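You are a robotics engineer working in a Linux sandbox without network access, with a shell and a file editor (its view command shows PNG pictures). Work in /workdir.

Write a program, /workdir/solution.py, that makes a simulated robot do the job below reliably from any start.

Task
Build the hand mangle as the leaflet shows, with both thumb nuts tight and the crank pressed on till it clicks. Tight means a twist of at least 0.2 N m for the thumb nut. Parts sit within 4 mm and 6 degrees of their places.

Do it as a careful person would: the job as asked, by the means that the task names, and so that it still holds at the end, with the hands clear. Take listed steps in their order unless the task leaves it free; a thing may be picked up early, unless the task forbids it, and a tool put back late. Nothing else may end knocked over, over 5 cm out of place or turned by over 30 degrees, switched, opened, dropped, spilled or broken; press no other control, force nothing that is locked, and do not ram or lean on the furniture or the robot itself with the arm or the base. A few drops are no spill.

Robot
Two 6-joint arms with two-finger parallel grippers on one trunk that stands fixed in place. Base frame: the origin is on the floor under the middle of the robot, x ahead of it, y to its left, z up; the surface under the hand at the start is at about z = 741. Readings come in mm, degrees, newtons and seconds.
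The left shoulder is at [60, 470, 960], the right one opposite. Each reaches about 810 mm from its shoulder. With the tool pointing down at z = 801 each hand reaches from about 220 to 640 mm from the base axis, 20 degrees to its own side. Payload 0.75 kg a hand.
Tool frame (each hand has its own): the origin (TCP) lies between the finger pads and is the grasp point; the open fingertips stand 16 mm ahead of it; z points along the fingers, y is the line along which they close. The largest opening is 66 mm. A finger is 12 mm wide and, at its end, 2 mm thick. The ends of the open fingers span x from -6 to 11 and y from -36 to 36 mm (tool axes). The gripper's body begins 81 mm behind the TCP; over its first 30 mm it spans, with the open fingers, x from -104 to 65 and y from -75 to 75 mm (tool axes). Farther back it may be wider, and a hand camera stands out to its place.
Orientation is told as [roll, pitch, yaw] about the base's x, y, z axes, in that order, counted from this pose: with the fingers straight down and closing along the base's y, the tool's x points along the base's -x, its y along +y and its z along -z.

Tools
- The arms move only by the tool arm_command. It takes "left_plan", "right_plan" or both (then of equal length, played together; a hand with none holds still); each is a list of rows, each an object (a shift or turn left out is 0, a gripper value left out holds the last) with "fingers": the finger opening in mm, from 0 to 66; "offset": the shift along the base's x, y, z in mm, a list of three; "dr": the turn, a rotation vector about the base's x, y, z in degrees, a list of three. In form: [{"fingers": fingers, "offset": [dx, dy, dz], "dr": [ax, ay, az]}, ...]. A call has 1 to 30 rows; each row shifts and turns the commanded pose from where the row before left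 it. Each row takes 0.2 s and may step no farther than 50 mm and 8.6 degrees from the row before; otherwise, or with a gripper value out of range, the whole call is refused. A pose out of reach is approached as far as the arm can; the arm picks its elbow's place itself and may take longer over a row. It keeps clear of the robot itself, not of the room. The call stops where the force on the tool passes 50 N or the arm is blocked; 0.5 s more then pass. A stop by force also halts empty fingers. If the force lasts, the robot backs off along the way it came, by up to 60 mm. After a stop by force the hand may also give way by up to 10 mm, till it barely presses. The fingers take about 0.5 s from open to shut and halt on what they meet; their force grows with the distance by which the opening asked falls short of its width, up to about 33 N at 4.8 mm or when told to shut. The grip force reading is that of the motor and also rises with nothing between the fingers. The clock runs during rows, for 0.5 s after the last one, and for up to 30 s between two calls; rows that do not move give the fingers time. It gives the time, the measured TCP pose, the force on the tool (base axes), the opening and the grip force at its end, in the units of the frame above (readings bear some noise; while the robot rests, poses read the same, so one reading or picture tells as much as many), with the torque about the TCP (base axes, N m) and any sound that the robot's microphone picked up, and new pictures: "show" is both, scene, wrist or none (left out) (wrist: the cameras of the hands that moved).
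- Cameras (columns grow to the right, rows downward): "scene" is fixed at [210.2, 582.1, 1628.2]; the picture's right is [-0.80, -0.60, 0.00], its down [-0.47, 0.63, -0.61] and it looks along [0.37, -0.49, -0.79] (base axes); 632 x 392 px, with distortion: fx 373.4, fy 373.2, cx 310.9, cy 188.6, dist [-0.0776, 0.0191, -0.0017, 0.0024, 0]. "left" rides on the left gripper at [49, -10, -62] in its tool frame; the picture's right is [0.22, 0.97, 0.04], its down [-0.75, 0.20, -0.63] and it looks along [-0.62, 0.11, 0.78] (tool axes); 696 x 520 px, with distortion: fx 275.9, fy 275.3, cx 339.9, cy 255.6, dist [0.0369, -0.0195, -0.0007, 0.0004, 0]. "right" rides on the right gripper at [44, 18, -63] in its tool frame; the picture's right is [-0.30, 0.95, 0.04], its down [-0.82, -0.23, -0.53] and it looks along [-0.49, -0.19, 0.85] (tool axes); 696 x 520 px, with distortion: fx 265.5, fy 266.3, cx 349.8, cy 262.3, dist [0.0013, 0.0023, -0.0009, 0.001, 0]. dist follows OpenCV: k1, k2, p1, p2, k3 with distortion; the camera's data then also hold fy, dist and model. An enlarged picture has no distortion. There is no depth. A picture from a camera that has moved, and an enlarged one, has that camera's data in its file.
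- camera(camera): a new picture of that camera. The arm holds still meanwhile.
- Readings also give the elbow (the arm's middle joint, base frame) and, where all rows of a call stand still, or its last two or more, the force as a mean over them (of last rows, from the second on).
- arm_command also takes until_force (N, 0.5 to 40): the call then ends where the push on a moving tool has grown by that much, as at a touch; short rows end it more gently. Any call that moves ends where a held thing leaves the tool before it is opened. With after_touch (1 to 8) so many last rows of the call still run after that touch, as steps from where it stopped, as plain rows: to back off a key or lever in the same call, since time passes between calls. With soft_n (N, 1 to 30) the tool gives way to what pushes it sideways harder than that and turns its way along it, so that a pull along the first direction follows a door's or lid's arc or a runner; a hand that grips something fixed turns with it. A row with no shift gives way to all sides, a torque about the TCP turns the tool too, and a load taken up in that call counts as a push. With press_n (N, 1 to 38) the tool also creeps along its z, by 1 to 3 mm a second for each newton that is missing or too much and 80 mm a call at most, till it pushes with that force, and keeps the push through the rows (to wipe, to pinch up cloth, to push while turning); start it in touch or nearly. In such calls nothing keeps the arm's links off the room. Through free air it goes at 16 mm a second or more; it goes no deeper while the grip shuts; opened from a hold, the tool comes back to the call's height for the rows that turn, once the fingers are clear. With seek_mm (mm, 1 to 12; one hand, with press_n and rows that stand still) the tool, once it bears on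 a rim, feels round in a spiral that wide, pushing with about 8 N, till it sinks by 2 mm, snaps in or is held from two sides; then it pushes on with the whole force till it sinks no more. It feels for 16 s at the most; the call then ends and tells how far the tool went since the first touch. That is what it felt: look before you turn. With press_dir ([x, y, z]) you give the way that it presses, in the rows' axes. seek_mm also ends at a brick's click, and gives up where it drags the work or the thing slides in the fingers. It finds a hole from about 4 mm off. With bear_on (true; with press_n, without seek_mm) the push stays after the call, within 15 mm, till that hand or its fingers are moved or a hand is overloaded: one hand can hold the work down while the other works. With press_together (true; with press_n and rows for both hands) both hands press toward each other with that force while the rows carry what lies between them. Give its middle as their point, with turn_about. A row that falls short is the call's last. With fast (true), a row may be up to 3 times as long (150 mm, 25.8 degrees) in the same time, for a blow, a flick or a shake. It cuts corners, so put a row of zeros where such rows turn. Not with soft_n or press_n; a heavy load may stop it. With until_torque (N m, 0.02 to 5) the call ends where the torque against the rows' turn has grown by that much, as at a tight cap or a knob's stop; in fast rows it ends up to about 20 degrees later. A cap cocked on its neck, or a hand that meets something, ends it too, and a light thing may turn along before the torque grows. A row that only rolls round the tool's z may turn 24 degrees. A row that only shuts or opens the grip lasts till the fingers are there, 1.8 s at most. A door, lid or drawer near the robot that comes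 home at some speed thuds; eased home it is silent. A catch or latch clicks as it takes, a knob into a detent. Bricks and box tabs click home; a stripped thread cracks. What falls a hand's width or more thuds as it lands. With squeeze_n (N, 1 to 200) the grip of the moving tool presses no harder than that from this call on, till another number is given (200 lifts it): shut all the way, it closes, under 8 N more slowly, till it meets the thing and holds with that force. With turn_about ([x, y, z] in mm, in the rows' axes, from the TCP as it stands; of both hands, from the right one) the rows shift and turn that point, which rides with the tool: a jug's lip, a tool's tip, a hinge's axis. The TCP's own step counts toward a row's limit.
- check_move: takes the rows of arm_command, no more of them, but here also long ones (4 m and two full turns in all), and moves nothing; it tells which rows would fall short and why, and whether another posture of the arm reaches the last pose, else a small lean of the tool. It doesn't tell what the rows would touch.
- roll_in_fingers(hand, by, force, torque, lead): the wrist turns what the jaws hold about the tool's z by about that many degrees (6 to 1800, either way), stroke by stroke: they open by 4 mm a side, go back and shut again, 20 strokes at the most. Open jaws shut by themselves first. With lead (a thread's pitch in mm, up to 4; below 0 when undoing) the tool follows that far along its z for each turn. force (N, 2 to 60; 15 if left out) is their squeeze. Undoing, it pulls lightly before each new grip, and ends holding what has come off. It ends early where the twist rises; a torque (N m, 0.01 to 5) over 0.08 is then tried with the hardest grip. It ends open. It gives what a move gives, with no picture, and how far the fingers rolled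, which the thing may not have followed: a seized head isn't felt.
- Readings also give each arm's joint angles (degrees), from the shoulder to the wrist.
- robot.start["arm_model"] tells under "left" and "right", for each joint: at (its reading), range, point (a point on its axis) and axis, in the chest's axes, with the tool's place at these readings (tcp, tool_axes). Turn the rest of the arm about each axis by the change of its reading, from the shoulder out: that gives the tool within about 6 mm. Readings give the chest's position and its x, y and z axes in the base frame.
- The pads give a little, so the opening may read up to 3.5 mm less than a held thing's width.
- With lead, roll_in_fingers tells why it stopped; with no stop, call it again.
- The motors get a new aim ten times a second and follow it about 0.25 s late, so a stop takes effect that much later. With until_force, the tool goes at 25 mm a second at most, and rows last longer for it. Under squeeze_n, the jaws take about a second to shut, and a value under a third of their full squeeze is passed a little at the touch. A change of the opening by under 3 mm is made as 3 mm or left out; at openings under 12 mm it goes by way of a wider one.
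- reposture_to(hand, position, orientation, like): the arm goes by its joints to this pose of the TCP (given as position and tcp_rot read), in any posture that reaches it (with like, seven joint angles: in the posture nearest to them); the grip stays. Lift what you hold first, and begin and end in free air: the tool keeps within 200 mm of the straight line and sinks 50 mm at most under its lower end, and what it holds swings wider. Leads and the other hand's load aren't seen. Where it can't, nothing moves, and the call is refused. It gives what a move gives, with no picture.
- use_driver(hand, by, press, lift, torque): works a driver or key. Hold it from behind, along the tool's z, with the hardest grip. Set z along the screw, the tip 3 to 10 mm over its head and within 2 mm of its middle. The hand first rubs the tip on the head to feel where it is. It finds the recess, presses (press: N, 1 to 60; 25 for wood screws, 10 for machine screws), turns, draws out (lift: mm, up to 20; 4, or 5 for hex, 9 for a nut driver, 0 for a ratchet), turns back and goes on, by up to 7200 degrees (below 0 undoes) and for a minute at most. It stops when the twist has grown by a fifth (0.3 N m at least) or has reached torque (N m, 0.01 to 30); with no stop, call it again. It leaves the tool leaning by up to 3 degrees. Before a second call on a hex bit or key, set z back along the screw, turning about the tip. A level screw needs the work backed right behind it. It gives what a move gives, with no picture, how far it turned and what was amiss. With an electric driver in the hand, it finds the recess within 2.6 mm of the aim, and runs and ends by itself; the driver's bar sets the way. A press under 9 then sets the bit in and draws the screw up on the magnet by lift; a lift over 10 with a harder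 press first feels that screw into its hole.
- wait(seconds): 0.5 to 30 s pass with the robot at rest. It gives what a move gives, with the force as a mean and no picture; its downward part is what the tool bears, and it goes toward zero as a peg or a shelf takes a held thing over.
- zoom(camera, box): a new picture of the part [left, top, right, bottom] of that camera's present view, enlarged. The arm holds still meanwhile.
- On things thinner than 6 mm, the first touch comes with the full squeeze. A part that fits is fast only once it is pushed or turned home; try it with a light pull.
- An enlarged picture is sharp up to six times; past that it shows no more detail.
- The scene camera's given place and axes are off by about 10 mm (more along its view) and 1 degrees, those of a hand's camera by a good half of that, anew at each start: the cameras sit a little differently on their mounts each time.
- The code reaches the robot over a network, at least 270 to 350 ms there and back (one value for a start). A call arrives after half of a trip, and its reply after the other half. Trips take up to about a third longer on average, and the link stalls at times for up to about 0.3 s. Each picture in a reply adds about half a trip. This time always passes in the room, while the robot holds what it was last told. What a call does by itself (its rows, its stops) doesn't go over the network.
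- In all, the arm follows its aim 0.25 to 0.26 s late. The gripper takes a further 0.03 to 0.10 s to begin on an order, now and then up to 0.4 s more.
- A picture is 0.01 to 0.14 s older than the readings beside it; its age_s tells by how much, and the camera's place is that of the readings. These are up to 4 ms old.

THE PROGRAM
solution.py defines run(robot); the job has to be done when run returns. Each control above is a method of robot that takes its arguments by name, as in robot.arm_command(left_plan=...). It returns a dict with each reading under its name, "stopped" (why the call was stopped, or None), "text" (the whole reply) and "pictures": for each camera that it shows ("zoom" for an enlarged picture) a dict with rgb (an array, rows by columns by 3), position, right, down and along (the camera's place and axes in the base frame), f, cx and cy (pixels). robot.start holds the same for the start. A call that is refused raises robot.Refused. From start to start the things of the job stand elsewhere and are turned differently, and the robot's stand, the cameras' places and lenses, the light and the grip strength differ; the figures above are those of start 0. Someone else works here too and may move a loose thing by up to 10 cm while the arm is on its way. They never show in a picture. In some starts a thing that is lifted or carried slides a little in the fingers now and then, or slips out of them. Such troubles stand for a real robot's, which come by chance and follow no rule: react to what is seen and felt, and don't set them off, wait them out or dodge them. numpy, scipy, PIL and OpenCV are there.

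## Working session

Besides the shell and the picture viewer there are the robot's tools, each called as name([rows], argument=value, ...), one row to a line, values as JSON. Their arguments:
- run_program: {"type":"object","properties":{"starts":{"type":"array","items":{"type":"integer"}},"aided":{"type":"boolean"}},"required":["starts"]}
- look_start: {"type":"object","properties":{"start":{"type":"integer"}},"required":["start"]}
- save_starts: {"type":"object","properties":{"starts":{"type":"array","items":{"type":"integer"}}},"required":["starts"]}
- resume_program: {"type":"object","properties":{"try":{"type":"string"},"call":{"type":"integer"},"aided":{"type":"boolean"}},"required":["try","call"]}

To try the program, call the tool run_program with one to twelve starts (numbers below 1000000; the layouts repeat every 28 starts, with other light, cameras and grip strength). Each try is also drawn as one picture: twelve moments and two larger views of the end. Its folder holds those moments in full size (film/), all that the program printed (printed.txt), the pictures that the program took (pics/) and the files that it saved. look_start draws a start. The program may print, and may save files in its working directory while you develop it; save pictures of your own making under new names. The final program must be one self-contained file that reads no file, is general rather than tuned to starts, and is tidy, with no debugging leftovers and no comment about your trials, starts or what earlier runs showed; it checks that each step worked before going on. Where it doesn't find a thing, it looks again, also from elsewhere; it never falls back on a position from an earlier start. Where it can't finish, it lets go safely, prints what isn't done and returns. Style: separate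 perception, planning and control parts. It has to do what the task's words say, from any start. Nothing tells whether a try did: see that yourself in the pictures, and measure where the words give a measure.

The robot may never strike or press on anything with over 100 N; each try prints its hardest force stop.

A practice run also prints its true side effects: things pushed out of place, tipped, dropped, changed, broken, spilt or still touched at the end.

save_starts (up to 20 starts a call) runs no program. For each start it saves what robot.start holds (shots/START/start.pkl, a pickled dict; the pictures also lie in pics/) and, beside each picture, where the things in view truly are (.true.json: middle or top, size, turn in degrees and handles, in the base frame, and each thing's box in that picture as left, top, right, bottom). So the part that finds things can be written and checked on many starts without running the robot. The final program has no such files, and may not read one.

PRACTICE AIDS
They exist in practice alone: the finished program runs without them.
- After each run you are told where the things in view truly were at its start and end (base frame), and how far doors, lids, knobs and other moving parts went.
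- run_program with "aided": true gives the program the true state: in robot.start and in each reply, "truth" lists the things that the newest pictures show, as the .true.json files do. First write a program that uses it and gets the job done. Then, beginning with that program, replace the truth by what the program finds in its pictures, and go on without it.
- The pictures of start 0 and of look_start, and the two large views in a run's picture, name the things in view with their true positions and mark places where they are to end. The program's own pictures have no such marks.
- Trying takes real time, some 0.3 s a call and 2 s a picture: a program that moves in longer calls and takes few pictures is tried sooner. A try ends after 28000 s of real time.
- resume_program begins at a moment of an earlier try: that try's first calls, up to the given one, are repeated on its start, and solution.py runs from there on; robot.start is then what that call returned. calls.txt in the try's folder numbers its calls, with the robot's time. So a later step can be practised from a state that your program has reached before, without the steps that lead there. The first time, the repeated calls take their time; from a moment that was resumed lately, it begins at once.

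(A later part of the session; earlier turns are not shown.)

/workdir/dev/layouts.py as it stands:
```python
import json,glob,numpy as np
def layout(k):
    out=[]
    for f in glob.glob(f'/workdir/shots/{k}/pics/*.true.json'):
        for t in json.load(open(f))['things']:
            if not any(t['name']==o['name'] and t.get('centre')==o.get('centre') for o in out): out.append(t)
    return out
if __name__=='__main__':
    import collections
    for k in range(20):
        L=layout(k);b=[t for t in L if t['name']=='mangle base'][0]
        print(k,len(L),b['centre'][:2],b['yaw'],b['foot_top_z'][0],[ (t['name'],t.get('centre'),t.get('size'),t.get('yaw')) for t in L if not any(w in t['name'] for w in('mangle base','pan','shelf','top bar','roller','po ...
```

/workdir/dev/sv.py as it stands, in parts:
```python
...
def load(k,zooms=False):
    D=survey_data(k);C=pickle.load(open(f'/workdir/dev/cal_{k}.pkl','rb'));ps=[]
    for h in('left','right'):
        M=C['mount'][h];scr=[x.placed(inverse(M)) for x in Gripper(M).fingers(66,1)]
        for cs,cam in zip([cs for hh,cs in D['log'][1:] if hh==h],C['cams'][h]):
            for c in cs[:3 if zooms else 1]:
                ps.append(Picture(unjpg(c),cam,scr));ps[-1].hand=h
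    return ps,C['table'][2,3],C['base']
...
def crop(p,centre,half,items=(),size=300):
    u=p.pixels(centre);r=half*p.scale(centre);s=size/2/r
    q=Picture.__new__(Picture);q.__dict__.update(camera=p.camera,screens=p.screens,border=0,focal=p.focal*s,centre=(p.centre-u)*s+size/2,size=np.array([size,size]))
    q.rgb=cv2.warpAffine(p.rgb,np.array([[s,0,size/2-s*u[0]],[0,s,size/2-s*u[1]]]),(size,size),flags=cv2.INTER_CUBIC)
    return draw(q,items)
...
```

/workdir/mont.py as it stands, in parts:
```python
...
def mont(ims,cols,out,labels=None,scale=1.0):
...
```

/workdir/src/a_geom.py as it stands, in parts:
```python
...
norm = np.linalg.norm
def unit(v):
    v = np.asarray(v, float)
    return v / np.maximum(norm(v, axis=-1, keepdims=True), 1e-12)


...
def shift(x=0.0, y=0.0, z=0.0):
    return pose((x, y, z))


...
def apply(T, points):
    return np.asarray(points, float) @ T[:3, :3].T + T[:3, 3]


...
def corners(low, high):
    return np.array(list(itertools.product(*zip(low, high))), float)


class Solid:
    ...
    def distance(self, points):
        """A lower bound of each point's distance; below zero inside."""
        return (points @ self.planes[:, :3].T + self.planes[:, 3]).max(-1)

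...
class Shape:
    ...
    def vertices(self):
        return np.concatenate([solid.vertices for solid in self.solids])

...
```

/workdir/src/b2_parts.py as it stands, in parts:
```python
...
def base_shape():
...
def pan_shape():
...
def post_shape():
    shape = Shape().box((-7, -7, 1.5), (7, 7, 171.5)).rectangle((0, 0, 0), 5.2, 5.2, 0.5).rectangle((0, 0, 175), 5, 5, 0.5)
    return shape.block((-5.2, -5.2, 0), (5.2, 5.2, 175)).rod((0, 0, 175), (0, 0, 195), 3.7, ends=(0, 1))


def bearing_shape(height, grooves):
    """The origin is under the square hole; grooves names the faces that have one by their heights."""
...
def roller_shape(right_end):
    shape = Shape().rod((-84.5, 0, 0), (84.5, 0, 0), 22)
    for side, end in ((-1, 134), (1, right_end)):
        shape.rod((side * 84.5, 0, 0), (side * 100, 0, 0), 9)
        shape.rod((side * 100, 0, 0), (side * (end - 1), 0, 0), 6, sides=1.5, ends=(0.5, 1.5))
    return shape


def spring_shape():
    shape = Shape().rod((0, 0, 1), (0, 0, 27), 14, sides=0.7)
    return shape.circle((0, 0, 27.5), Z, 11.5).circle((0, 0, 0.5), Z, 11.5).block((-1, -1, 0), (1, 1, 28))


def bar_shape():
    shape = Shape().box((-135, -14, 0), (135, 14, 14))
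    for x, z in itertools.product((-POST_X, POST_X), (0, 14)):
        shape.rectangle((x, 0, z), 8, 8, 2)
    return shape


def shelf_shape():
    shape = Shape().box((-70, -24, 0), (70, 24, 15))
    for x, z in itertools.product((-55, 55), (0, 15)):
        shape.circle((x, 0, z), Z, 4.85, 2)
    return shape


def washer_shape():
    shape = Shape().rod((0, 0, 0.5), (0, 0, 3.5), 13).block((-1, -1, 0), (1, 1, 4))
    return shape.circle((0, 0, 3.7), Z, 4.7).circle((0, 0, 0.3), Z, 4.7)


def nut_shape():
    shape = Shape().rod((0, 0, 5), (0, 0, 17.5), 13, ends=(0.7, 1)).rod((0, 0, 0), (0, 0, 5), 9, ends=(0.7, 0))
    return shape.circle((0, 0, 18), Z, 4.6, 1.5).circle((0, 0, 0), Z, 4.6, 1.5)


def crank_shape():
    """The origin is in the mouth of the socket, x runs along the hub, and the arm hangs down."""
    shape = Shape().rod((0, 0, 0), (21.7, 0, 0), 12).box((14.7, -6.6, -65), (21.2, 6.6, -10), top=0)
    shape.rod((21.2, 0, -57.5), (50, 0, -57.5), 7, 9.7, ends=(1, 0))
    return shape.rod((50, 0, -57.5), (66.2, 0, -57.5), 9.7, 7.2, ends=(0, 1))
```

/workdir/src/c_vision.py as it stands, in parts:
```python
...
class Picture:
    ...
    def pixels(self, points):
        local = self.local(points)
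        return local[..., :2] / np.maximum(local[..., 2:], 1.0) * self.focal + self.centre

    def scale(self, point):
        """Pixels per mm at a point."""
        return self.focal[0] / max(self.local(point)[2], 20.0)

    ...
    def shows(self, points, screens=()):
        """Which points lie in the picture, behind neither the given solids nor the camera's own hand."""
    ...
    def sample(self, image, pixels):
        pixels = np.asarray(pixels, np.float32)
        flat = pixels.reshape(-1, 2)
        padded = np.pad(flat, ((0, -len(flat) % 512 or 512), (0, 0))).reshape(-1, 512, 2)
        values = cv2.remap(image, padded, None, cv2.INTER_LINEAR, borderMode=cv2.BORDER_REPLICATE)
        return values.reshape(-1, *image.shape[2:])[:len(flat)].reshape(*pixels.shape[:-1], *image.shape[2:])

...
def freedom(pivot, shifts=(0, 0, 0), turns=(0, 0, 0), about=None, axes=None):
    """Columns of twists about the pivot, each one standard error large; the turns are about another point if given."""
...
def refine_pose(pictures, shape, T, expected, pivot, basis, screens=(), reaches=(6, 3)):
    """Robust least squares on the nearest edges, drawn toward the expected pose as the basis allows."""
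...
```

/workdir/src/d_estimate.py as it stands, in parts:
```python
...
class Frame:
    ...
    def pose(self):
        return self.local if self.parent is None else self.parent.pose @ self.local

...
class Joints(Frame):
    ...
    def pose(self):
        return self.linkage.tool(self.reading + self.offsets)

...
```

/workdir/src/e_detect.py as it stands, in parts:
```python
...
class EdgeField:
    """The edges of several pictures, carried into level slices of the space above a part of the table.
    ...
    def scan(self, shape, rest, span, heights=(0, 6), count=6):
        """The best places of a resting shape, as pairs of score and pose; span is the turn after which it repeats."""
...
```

```bash
cd /workdir/dev && cat > det1.py <<'E'
from sv import *
def resting(shape,down):
    T=pose(rotation=Rotation.align_vectors([-Z],[unit(down)])[0].as_matrix());v=apply(T,shape.vertices)
    return shift(*-(v.min(0)+v.max(0))[:2]/2,-v[:,2].min())@T
P=np.pi
K={'pan':(pan_shape(),[(-Z,P)],1),'post':(post_shape(),[(-Z,P/2)],2),'beech':(bearing_shape(33,(33,)),[(-Z,2*P)],2),'red':(bearing_shape(44,(0,44)),[(-Z,2*P)],2),
'black':(bearing_shape(23,(0,)),[(-Z,2*P)],2),'long':(roller_shape(162),[(-Z,2*P)],1),'short':(roller_shape(134),[(-Z,P)],1),'spring':(spring_shape(),[(-Z,0),(Y,P)],2),
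'bar':(bar_shape(),[(-Z,P)],1),'shelf':(shelf_shape(),[(-Z,P)],1),'washer':(washer_shape(),[(-Z,0)],2),'nut':(nut_shape(),[(-Z,0)],2),'crank':(crank_shape(),[((-.03,1,-.06),2*P),((-.03,-1,-.06),2*P)],1)}
def inside(shape,n=40):
    rng=np.random.default_rng(0);v=shape.vertices;p=rng.uniform(v.min(0),v.max(0),(3000,3))
    return p[np.min([s.distance(p) for s in shape.solids],0)<0][:n]
def colour(ps,pts,white):
    out=[]
    for p in ps:
        s=p.shows(pts)
        if s.mean()>.5: out.append(np.log(np.median(p.sample(p.rgb,p.pixels(pts[s])),0)+8)-white.get(p.hand,0))
    return np.median(out,0) if out else np.zeros(3)
def views(ps,shape,T,n=5):
    pts=apply(T,corners(shape.vertices.min(0),shape.vertices.max(0)));c=pts.mean(0)
    return sorted(ps,key=lambda p:-p.shows(pts).mean()*p.focal[0]/norm(p.eye-c))[:n]
if __name__=='__main__':
  for k in map(int,sys.argv[1:]):
    ps,z,B=load(k);t=time.time();F=EdgeField(ps,(190,-700),(820,620),z,2.5);out={}
    pts=apply(B,inside(base_shape()));white={h:colour([p for p in ps if p.hand==h],pts,{}) for h in('left','right')}
    ts=0
    for n,(sh,rests,cnt) in K.items():
        t1=time.time()
        c=sorted([x for d,span in rests for x in F.scan(sh,resting(sh,d),span,(0,6,14) if n=='washer' else (0,6),cnt+5)],key=lambda x:-x[0])[:cnt+5];r=[];ts+=time.time()-t1
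        for sc,T in c:
            pv=apply(T,sh.middle);use=views(ps,sh,T)
            f=refine_pose(use,sh,T,T,pv,freedom(pv,(3,3,3),np.array([1,1,1.5])*min(5,150/sh.radius)),reaches=(5,3))
            r.append((sc,f.match,f.pose,colour(use,apply(f.pose,inside(sh)),white)))
        out[n]=r
    print(k,round(time.time()-t,1),round(ts,1));pickle.dump(out,open(f'det_{k}.pkl','wb'))
E
(python det1.py 0 1 2 3 5 & python det1.py 6 8 13 15 18; wait)
cat > det2.py <<'E'
from det1 import *
NM={'pan':'drip pan','post':'square post','beech':'beech bearing','red':'red bearing','black':'black bearing','long':'long axle roller','short':'short axle roller','bar':'top bar','shelf':'feed shelf','spring':'pressure spring','washer':'thick washer'}
for n in sys.argv[1:] or K:
    print(n)
    for k in (0,1,2,3,5,6,8,13,15,18):
        r=sorted(pickle.load(open(f'det_{k}.pkl','rb'))[n],key=lambda x:-x[1]);tr=[t['centre'] for t in layout(k) if t['name']==NM.get(n)];s=''
        for sc,m,T,c in r[:K[n][2]+2]:
            ok=any(norm(apply(T,K[n][0].middle)-x)<18 for x in tr)
            s+='%s%2d/%2d(%4d%4d%4d) '%('+' if ok else ' ',sc*100,m*100,c[1]*100,(c[0]-c[1])*100,(c[2]-c[1])*100)
        print('%2d'%k,s)
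E
python det2.py
```

```text
0 12.2 9.9
1 12.3 10.0
2 11.7 9.6
3 11.0 9.0
5 11.4 9.4
6 12.3 10.0
8 12.1 9.8
13 11.7 9.6
15 11.4 9.4
18 11.4 9.3
pan
 0 +97/69( -34  30  11) +79/54( -10  26   9) +72/52( -11  24  -9) 
 1 +95/65( -18  31  -1) +83/64( -18  32  -2) +72/45(   1  26   2) 
 2 +94/62(  -9  30   6) +79/52(  15  26   0) +70/46(  -1  25   7) 
 3 +90/75(  13  27   7) +68/67(  24  24  14) +75/62(  24  24  13) 
 5 +94/69( -26  28 -11) +74/69( -27  24 -10)  70/42(  47  24  -4) 
 6 +97/75( -31  33   4) +74/58( -14  25   7)  68/52( -52  32  -7) 
 8 +96/68( -20  26  -3) +73/58( -10  27  -7) +80/52(  -8  27   4) 
13 +95/77(  -2  32   1) +78/58(   6  30 -17) +69/55(   6  36 -24) 
15 +96/74(  -5  21   7) +68/58(   3  23   4) +80/57(  16  17   7) 
18 +95/71(  -2  33   2) +77/57(  -1  37   4) +64/57(   7  27   8) 
post
 0 +72/68( -36  26  -9) +68/57( -31  34 -10) +52/40( -17  36 -16) +52/39( -36  40  -3) 
 1 +56/60( -26  48 -16) +59/56( -24  54 -23) +54/41( -25  57 -26) +47/37( -14  47 -20) 
 2 +60/67( -21  38  -6) +61/60( -16  36  -5) +41/49( -16  35  -6) +44/40( -14  37  -4) 
 3 +61/68( -14  37   3) +62/61( -13  35   1) +52/45(  -1  30   1)  51/44( -17  42  -7) 
 5 +61/64( -24  31 -15) +64/61( -20  35 -31) +49/39( -15  31 -18)  50/30( -21  34 -16) 
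 6 +64/67( -25  44   0) +58/61( -17  42   3)  49/49(  -5  27   4) +52/36( -28  40  -6) 
 8 +67/66( -22  32 -23) +60/63( -11  28 -18) +53/42(  -6  24 -11)  55/38(   1  31 -16) 
13 +70/72( -28  46 -10) +64/68(   1  41 -16) +53/45( -26  38 -13)  55/37(  10  36   0) 
15 +73/70(  -4  26 -13) +62/67( -12  32 -26) +49/43( -29  43 -15) +54/40(  -2  33 -13) 
18 +64/65( -25  40 -12) +69/54( -32  48 -11)  52/39(   0  48   1) +52/39( -27  44  -9) 
beech
 0 +55/79(   0  37 -20) +65/76(  17  35 -19)  77/75( -51  91   3)  51/72( -58  87  -8) 
 1 +46/74( -11  51 -30)  51/73( -32  82 -11) +64/70(  32  39 -22)  47/49( -89 101 -32) 
 2  76/75( -35  98 -23) +69/69(  12  39 -29) +59/65(   5  35  -9)  52/61( -50 102 -29) 
 3  74/78( -35 102  30) +58/75(   3  48  -3)  57/65( -71  99  28)  47/53( -32  97  31) 
 5 +59/78(   8  37 -39)  59/78( -75 104 -21)  61/74( -54  99 -16) +57/73( -14  41 -36) 
 6 +60/76( -10  54 -42) +61/76( -10  56 -42)  50/60( -70  33  10)  56/59( -52  37  13) 
 8  68/74( -50 105  11) +64/73(   6  45 -23) +45/62(  -7  41 -33)  53/57( -90  22   6) 
13  77/79( -22  96 -14) +58/78(  38  45 -32) +56/75(  22  47 -36)  62/73( -26  95 -14) 
15 +62/76(  22  45 -30) +53/71( -16  57 -36)  72/68( -79 106  -8)  48/54( -84 120 -14) 
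18 +55/78(  -3  55 -23)  71/77( -49  95  11) +74/76(  -5  53 -17)  56/63( -32  32  11) 
red
 0 +73/78( -53  88  -1) +65/74( -55  88 -10) +44/48( -44  69   0)  53/47(  -1   4   2) 
 1 +68/77( -38  95  -4) +60/75( -70  90 -34)  38/50( -29  84 -10)  50/47(   7   1   0) 
 2 +71/82( -34  92 -20) +64/61( -49  99 -22) +40/56( -32  87 -23) +42/49( -40  89 -24) 
 3 +67/83( -37 105  29) +57/75( -71 103  26) +44/55( -46  96  26) +43/54( -32  98  29) 
 5 +62/84( -59  92 -17) +71/78( -62  96 -26)  48/70(   3  40 -45)  43/65( -23  45 -39) 
 6 +62/84( -96 120 -32) +69/83( -81 121 -22)  56/48( -25   8   1)  41/48(  25  27   6) 
 8 +69/79( -42  97  10) +68/76( -65 107  13) +38/68( -40  95   5)  51/65(   6  45 -27) 
13 +70/82( -23  96 -15) +69/80( -41 108 -13)  52/52(  15   9   1) +43/51( -27  92 -14) 
15 +67/81( -61 120   2) +75/72( -82 104 -10)  54/51(  15   6  -2)  50/49(  11   3   2) 
18 +71/81( -53  96  13) +71/81( -60 119  14)  41/54(  -1  57 -21)  56/51(  -4   1   1) 
black
 0 +71/83( -59  23   9) +69/76( -55  22  12)  63/69(   5  39 -19)  60/64(  25  36 -22) 
 1 +68/81( -71  30  16) +73/73( -51  25  10)  68/67(  35  37 -22)  43/51(  38  33 -23) 
 2 +73/81( -25  23   4)  72/67(  16  39 -28) +76/66( -31  25   1)  62/56(  16  36 -18) 
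 3 +68/79( -33  28  14) +76/77( -47  29  15)  63/69(   7  50  -1)  55/57( -29  96  27) 
 5 +72/84( -39  21   1) +81/73( -86  26   6)  60/72(  10  40 -23)  54/67(  -8  38 -43) 
 6 +76/77( -61  30   6) +73/74( -51  38  13)  60/65(   0  56 -39)  53/63(   4  56 -33) 
 8 +75/75( -92  21   4) +71/70( -52  23   3)  61/60(  -2   4  -3)  47/57(  -4  43 -30) 
13 +76/82( -42  29   7) +76/82( -71  30   9)  56/63(  25  46 -36)  51/59(  -2  41 -28) 
15 +77/72( -54  34   3) +73/69( -61  34   8)  65/68(  21  50 -29)  56/63(  -7  58 -42) 
18 +74/80( -58  28  11) +79/79( -30  31  12)  69/68(   1  52 -16)  52/67(   7  55 -19) 
long
 0 +56/59(  33  24  -1)  49/53(  37  24   0)  47/53(  39  23  -1) 
 1  53/56(  34  33   8)  51/54(  35  34   8)  48/50(  38  28   3) 
 2  49/51(  66  23   0) +59/50(  48  28   0)  51/50(  60  23   0) 
 3  51/60(  69  24   2)  49/59(  71  24   1) +58/53(  73  26   2) 
 5  49/64(  45  24  -5)  47/63(  50  22  -5) +57/60(  49  23  -4) 
 6 +55/61(  36  28   4)  48/57(  30  27   3)  47/54(  38  28   3) 
 8  51/62(  51  26   3)  52/59(  49  27   3) +58/55(  46  27   3) 
13  51/56(  57  33  -7) +53/55(  57  32  -8)  51/54(  61  30  -5) 
15 +53/55(  36  31   3)  53/53(  42  28   2)  54/51(  40  31   3) 
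18 +51/67(  58  33   0)  53/57(  63  35   0) +39/56(  49  33  -2) 
short
 0 +53/58(  39  23   0)  52/58(  34  24   0)  37/45(  35  24   0) 
 1 +55/59(  36  33   8)  51/46(  38  28   3)  41/42(  41  30   4) 
 2 +54/56(  64  24   1)  52/50(  49  29   1)  35/39(  50  28   0) 
 3 +53/61(  61  27   2)  55/52(  74  27   3)  36/51(  68  24   2) 
 5 +53/69(  47  25  -4)  53/58(  44  21  -5)  47/46(  49  23  -4) 
 6 +54/64(  32  26   3)  51/58(  37  28   4)  42/58(  37  28   4) 
 8 +58/67(  50  26   2)  52/56(  47  28   4)  34/48(  47  27   2) 
13 +52/59(  56  33  -7) +39/59(  56  32  -7)  48/50(  60  32  -7) 
15 +56/56(  44  30   2)  52/54(  37  35   3)  35/41(  43  32   3) 
18  47/67(  61  30  -1) +58/62(  61  35   1) +45/61(  61  35   0) 
spring
 0 +71/68( -31  27   8)  64/49(   0  25   9)  66/47( -30  13   5)  63/47(  48  24   7) 
 1 +85/66( -33  36   8)  80/63( -27  37   6)  66/51( -64  31  15)  66/44(  33  35   7) 
 2 +87/63( -14  22   9)  80/62(  -1  24   1)  67/57( -11  24   5)  64/49( -22  24   7) 
 3  84/68( -20  34   1) +73/65( -18  33  10)  68/49( -43  30   7)  68/48(  61  28   9) 
 5 +89/72( -37  30   5)  76/67( -24  25   1)  77/56( -87  25   2)  65/51( -67  24   5) 
 6 +82/69( -28  37  12)  82/64(  -4  35   6)  65/48(  43  25   9)  66/47( -56  58 -20) 
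 8 +86/59( -21  21   0)  65/58( -13  17   1)  65/52(   0  39 -47)  61/45( -30   0  -5) 
13 +88/68( -15  33  -1)  79/64(   3  26  -4)  70/50( -25  51 -74)  66/47( -41  31  -2) 
15 +85/64( -21  32   4)  67/60(  -4  32   3)  70/52( -44  54 -35)  59/47(  34  26   2) 
18  89/71( -13  32  11) +90/67( -16  36  13)  74/48( -66  -6  -5)  65/48(  53  22   2) 
bar
 0 +84/74( -14  -3  -2) +66/60( -14  -3  -3) +64/58( -14  -2  -1) 
 1 +81/62( -21   0  -3) +63/49( -20   0  -3) +65/44( -20   0  -5) 
 2 +85/79(   0  -3   0) +65/66(   1   5   2) +68/66(   6   3   2) 
 3 +85/80(  -9  -3   0) +64/66(  -9  -1   0) +67/64( -14   8   0) 
 5 +81/72( -19  -8  -8) +61/58( -20  -8  -8) +60/57( -20  -7  -9) 
 6 +81/83( -34  -7   0) +60/67( -34  -7   0)  64/65( -34  -7  -1) 
 8 +84/77(   2   3   0) +63/63(   2   0   0) +69/62(   3   1   0) 
13 +66/79( -10   0   0) +84/77(  -9  -1  -1) +62/66( -10   0   0) 
15 +85/81( -20  -2  -1) +64/64( -19  -3  -1) +66/62( -20  -1  -2) 
18 +83/84( -23   0   0) +62/69( -20   1   1) +64/68( -24   3  -2) 
shelf
 0 +83/70(  27  35 -20) +58/52(  29  35 -20)  69/52(  -3  21  15) 
 1 +87/70(  35  44 -22) +56/49(  35  43 -23) +58/48(  38  43 -19) 
 2 +84/76(  36  33 -15)  61/49(  12  24   9)  67/44(  12  24   8) 
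 3 +87/84(  34  47 -10) +56/64(  34  47 -11)  69/49(  48  24  13) 
 5 +86/73(  19  31 -36) +56/52(  20  32 -36) +55/51(  19  31 -37) 
 6 +85/73(  18  42 -36)  55/52(  12  20  11) +62/49(  18  40 -39) 
 8 +82/79(  24  40  -5) +55/60(  24  40  -5)  69/57(   9  16   5) 
13 +85/72(  49  41 -26)  65/58(  12  28   7)  58/54(  50  39 -26) 
15 +89/83(  30  49 -27) +61/62(  27  50 -27)  62/57(  21  21   7) 
18 +84/74(  29  44 -36) +55/60(  29  43 -37) +62/53(  28  43 -36) 
washer
 0  95/75(  39  32 -78) +93/75(  22  39-107)  88/72( -15  23  10)  86/63( -92  23  10) 
 1  91/71(  44  49 -51) +91/68(  25  53 -64)  89/64( -33  32  17)  85/63( -58  31  12) 
 2 +94/78(  52  24 -58)  99/76(  35  35 -81)  86/65( -68  23  12)  85/56( -44  20  14) 
 3  94/70( -27  29  14) +87/69(  25  44 -57)  90/69(  32  43 -64)  93/65( -50  32  16) 
 5 +95/74(  58  27 -48)  95/73(   1  38 -73)  94/68( -44  24   2)  87/64( -47  25   2) 
 6 +95/72(  40  51 -75)  92/72(  28  53 -83)  97/70( -52  23   8)  90/62( -82  34   9) 
 8 +95/83(  24  39 -66)  95/72( -14  43 -65)  90/68( -25  18   4)  90/65( -33  19   2) 
13  94/78(  41  47 -98) +94/76(  58  43 -70)  86/75(  -5  27   7)  97/70( -21  30  10) 
15 +94/70(  34  46 -74)  97/67( -36  25  10)  94/66( -49  31  11)  91/65(  11  50 -82) 
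18 +98/77(  65  44 -82)  95/71(  24  49-101)  97/65( -52  26  11)  95/64( -18  32  12) 
nut
 0  90/72(  22  39-112)  93/70(  16  34 -66)  86/70( -28  24   9)  83/66( -92  22  10) 
 1  84/68(   5  57 -68)  88/67( -35  31  18)  83/67(  38  49 -48)  90/65( -60  31  16) 
 2  91/74(  36  26 -61)  98/70(  35  35 -86)  90/69( -74  23  11)  63/54(  -6  20   9) 
 3  91/68( -34  27  13)  80/67(  20  46 -55)  90/66( -62  31  16)  72/63(  27  43 -62) 
 5  93/72(  54  24 -47)  90/71( -54  26   1)  84/70( -54  24   1)  92/68(  -1  39 -74) 
 6  96/75( -55  23   5)  92/70(  32  50 -80)  86/68(  25  53 -85)  87/66(-100  37   9) 
 8  91/75(  18  39 -62)  88/71( -32  19   4)  87/71( -41  18   2)  91/66( -19  44 -61) 
13  86/75(  -8  29   5)  91/75(  51  43 -74)  96/75( -25  29   9)  92/74(  39  49 -93) 
15  92/75( -52  30   5)  95/73( -40  28  10)  88/70(  28  45 -69)  84/60(   8  50 -82) 
18  97/76(  56  44 -77)  96/74( -63  26   8)  93/72(  46  43 -78)  93/70( -44  33  12) 
crank
 0  59/53(   1  20   3)  53/46(  18  27   6)  52/41( -10  25  12) 
 1  62/67( -25  22   0)  58/36(  32  44 -19)  55/36(  30  45 -22) 
 2  56/71(  -3  27 -25)  54/40(  55  29   0)  53/40(  55  31  -3) 
 3  57/48( -37  33   5)  59/47( -32  23   8)  56/38( -23  30  18) 
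 5  53/47(  26  20  -2)  62/43(   0  30 -25)  55/35(  13  33 -33) 
 6  58/67( -18  31 -14)  54/45(  21  32   2)  53/41(  30  30   5) 
 8  66/64(  -9  13 -14)  59/38(  -7  12   1)  54/38(   4   4   0) 
13  62/67(  -8  29 -10)  53/47(  39  33 -10)  54/34(  49  30   5) 
15  59/64(  -9  27 -20)  53/40(  49  29 -11)  55/34(  50  31 -13) 
18  58/72( -10  29  -3)  65/46(  19  32   7)  61/46(  36  28   9) 
```

```bash
cd /workdir/dev && cat > det3.py <<'E'
from det1 import *
ims=[]
for k,n,c,half in((3,'crank',(345,-230),60),(5,'crank',(625,-260),60),(1,'crank',None,60),(1,'nut',None,25),(18,'nut',None,25),(2,'spring',None,30)):
    ps,z,B=load(k,True);r=sorted(pickle.load(open(f'det_{k}.pkl','rb'))[n],key=lambda x:-x[1]);sh=K[n][0]
    if c: r.sort(key=lambda x:norm(x[2][:2,3]-c));c=np.r_[c,z+15]
    T=r[0][2]
    if c is None: c=apply(T,sh.middle)
    use=[p for p in ps if p.shows([c])[0] and np.all(np.abs(p.pixels(c)-p.size/2)<p.size/2-40)]
    use.sort(key=lambda p:-p.scale(c))
    ims+=[crop(p,c,half,[(sh,T)]) for p in (use*6)[:6]]
mont(ims,6,'../m.png')
E
python det3.py
```

```text
(no output)
```

View /workdir/m.png

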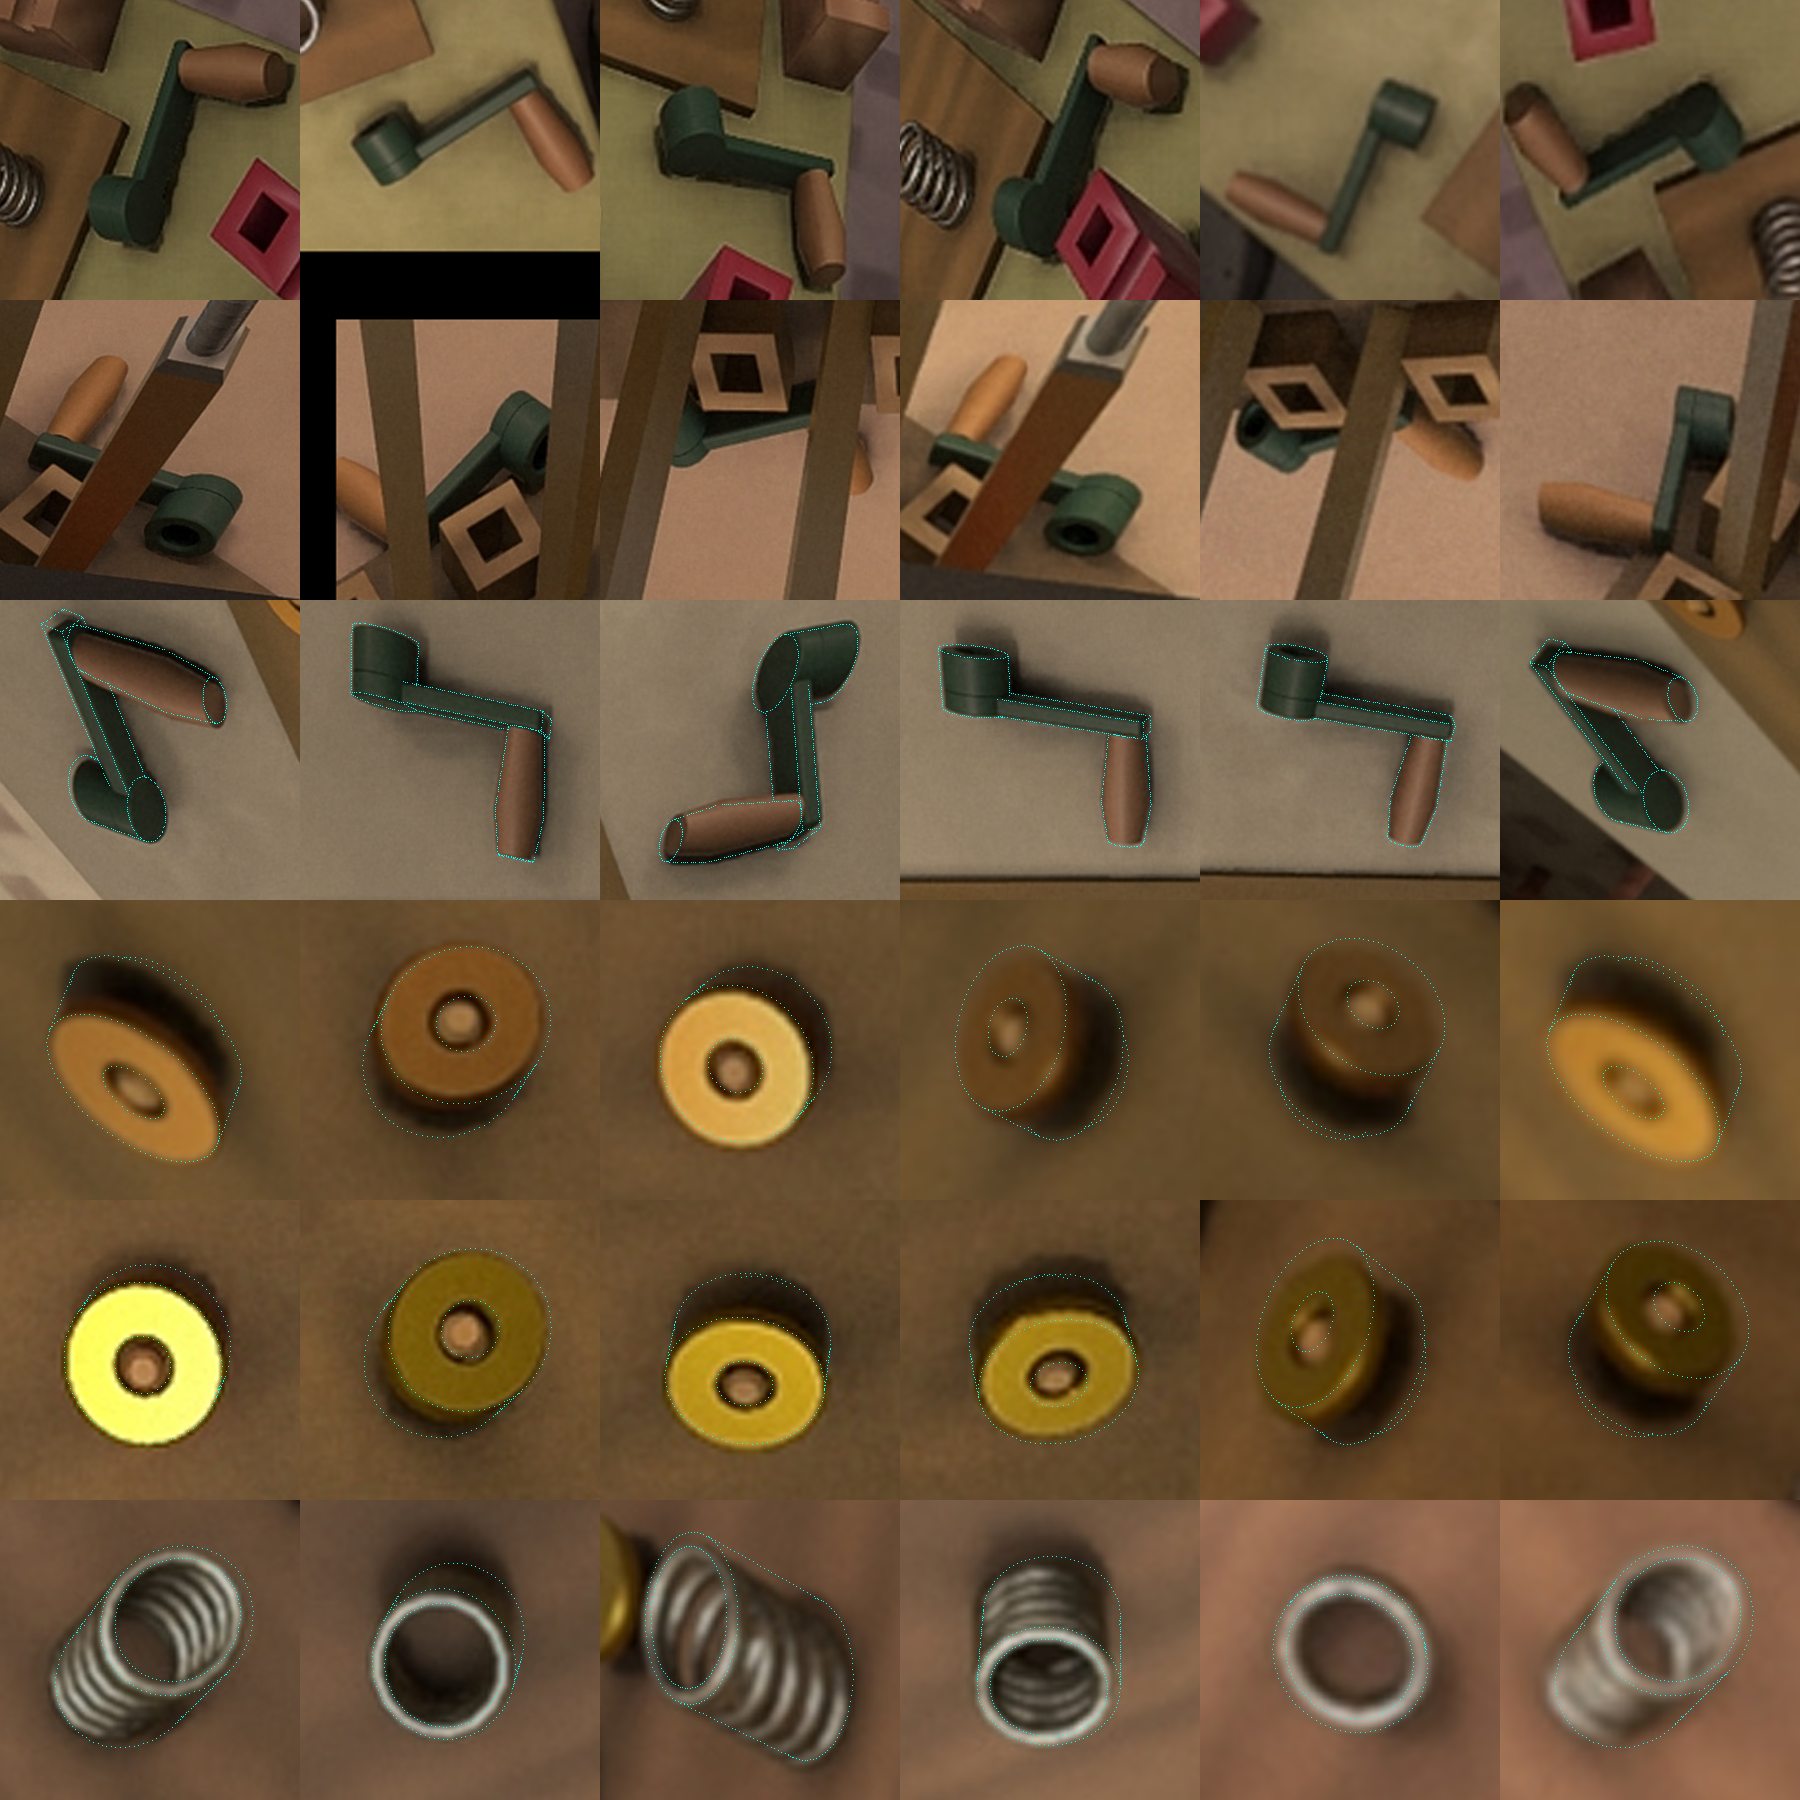

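```bash
cd /workdir/dev && cat > det3.py <<'E'
from det1 import *
from crank import crank
for k in (1,2,6,8,13,15,18):
    T=sorted(pickle.load(open(f'det_{k}.pkl','rb'))['crank'],key=lambda x:-x[1])[0][2];print(k,-T[2,:3])
ims=[]
for k in (1,3,5,18):
    ps,z,B=load(k,True);n='nut';r=sorted(pickle.load(open(f'det_{k}.pkl','rb'))[n],key=lambda x:-x[1]);sh=K[n][0]
    for x in [x for x in r if x[3][2]>x[3][1]-.2][:2]:
        T=x[2];c=apply(T,sh.middle)
        use=[p for p in ps if p.shows([c])[0] and np.all(np.abs(p.pixels(c)-p.size/2)<p.size/2-20)]
        use.sort(key=lambda p:-p.scale(c)*norm(unit(p.eye-c)[:2])**.5)
        ims+=[crop(p,c,22,[(sh,T)]) for p in (use*6)[:3]]
mont([(255*(i/255)**.6).astype(np.uint8) for i in ims],6,'../m.png')
E
sed -i '/from crank import/d' det3.py; python det3.py
```

```text
1 [-0.03 -1.   -0.08]
2 [-0.05 -0.99 -0.09]
6 [-0.02 -1.   -0.07]
8 [-0.03 -1.   -0.05]
13 [-0.03 -1.   -0.08]
15 [ 0.01 -1.   -0.07]
18 [-0.18 -0.98 -0.1 ]
```

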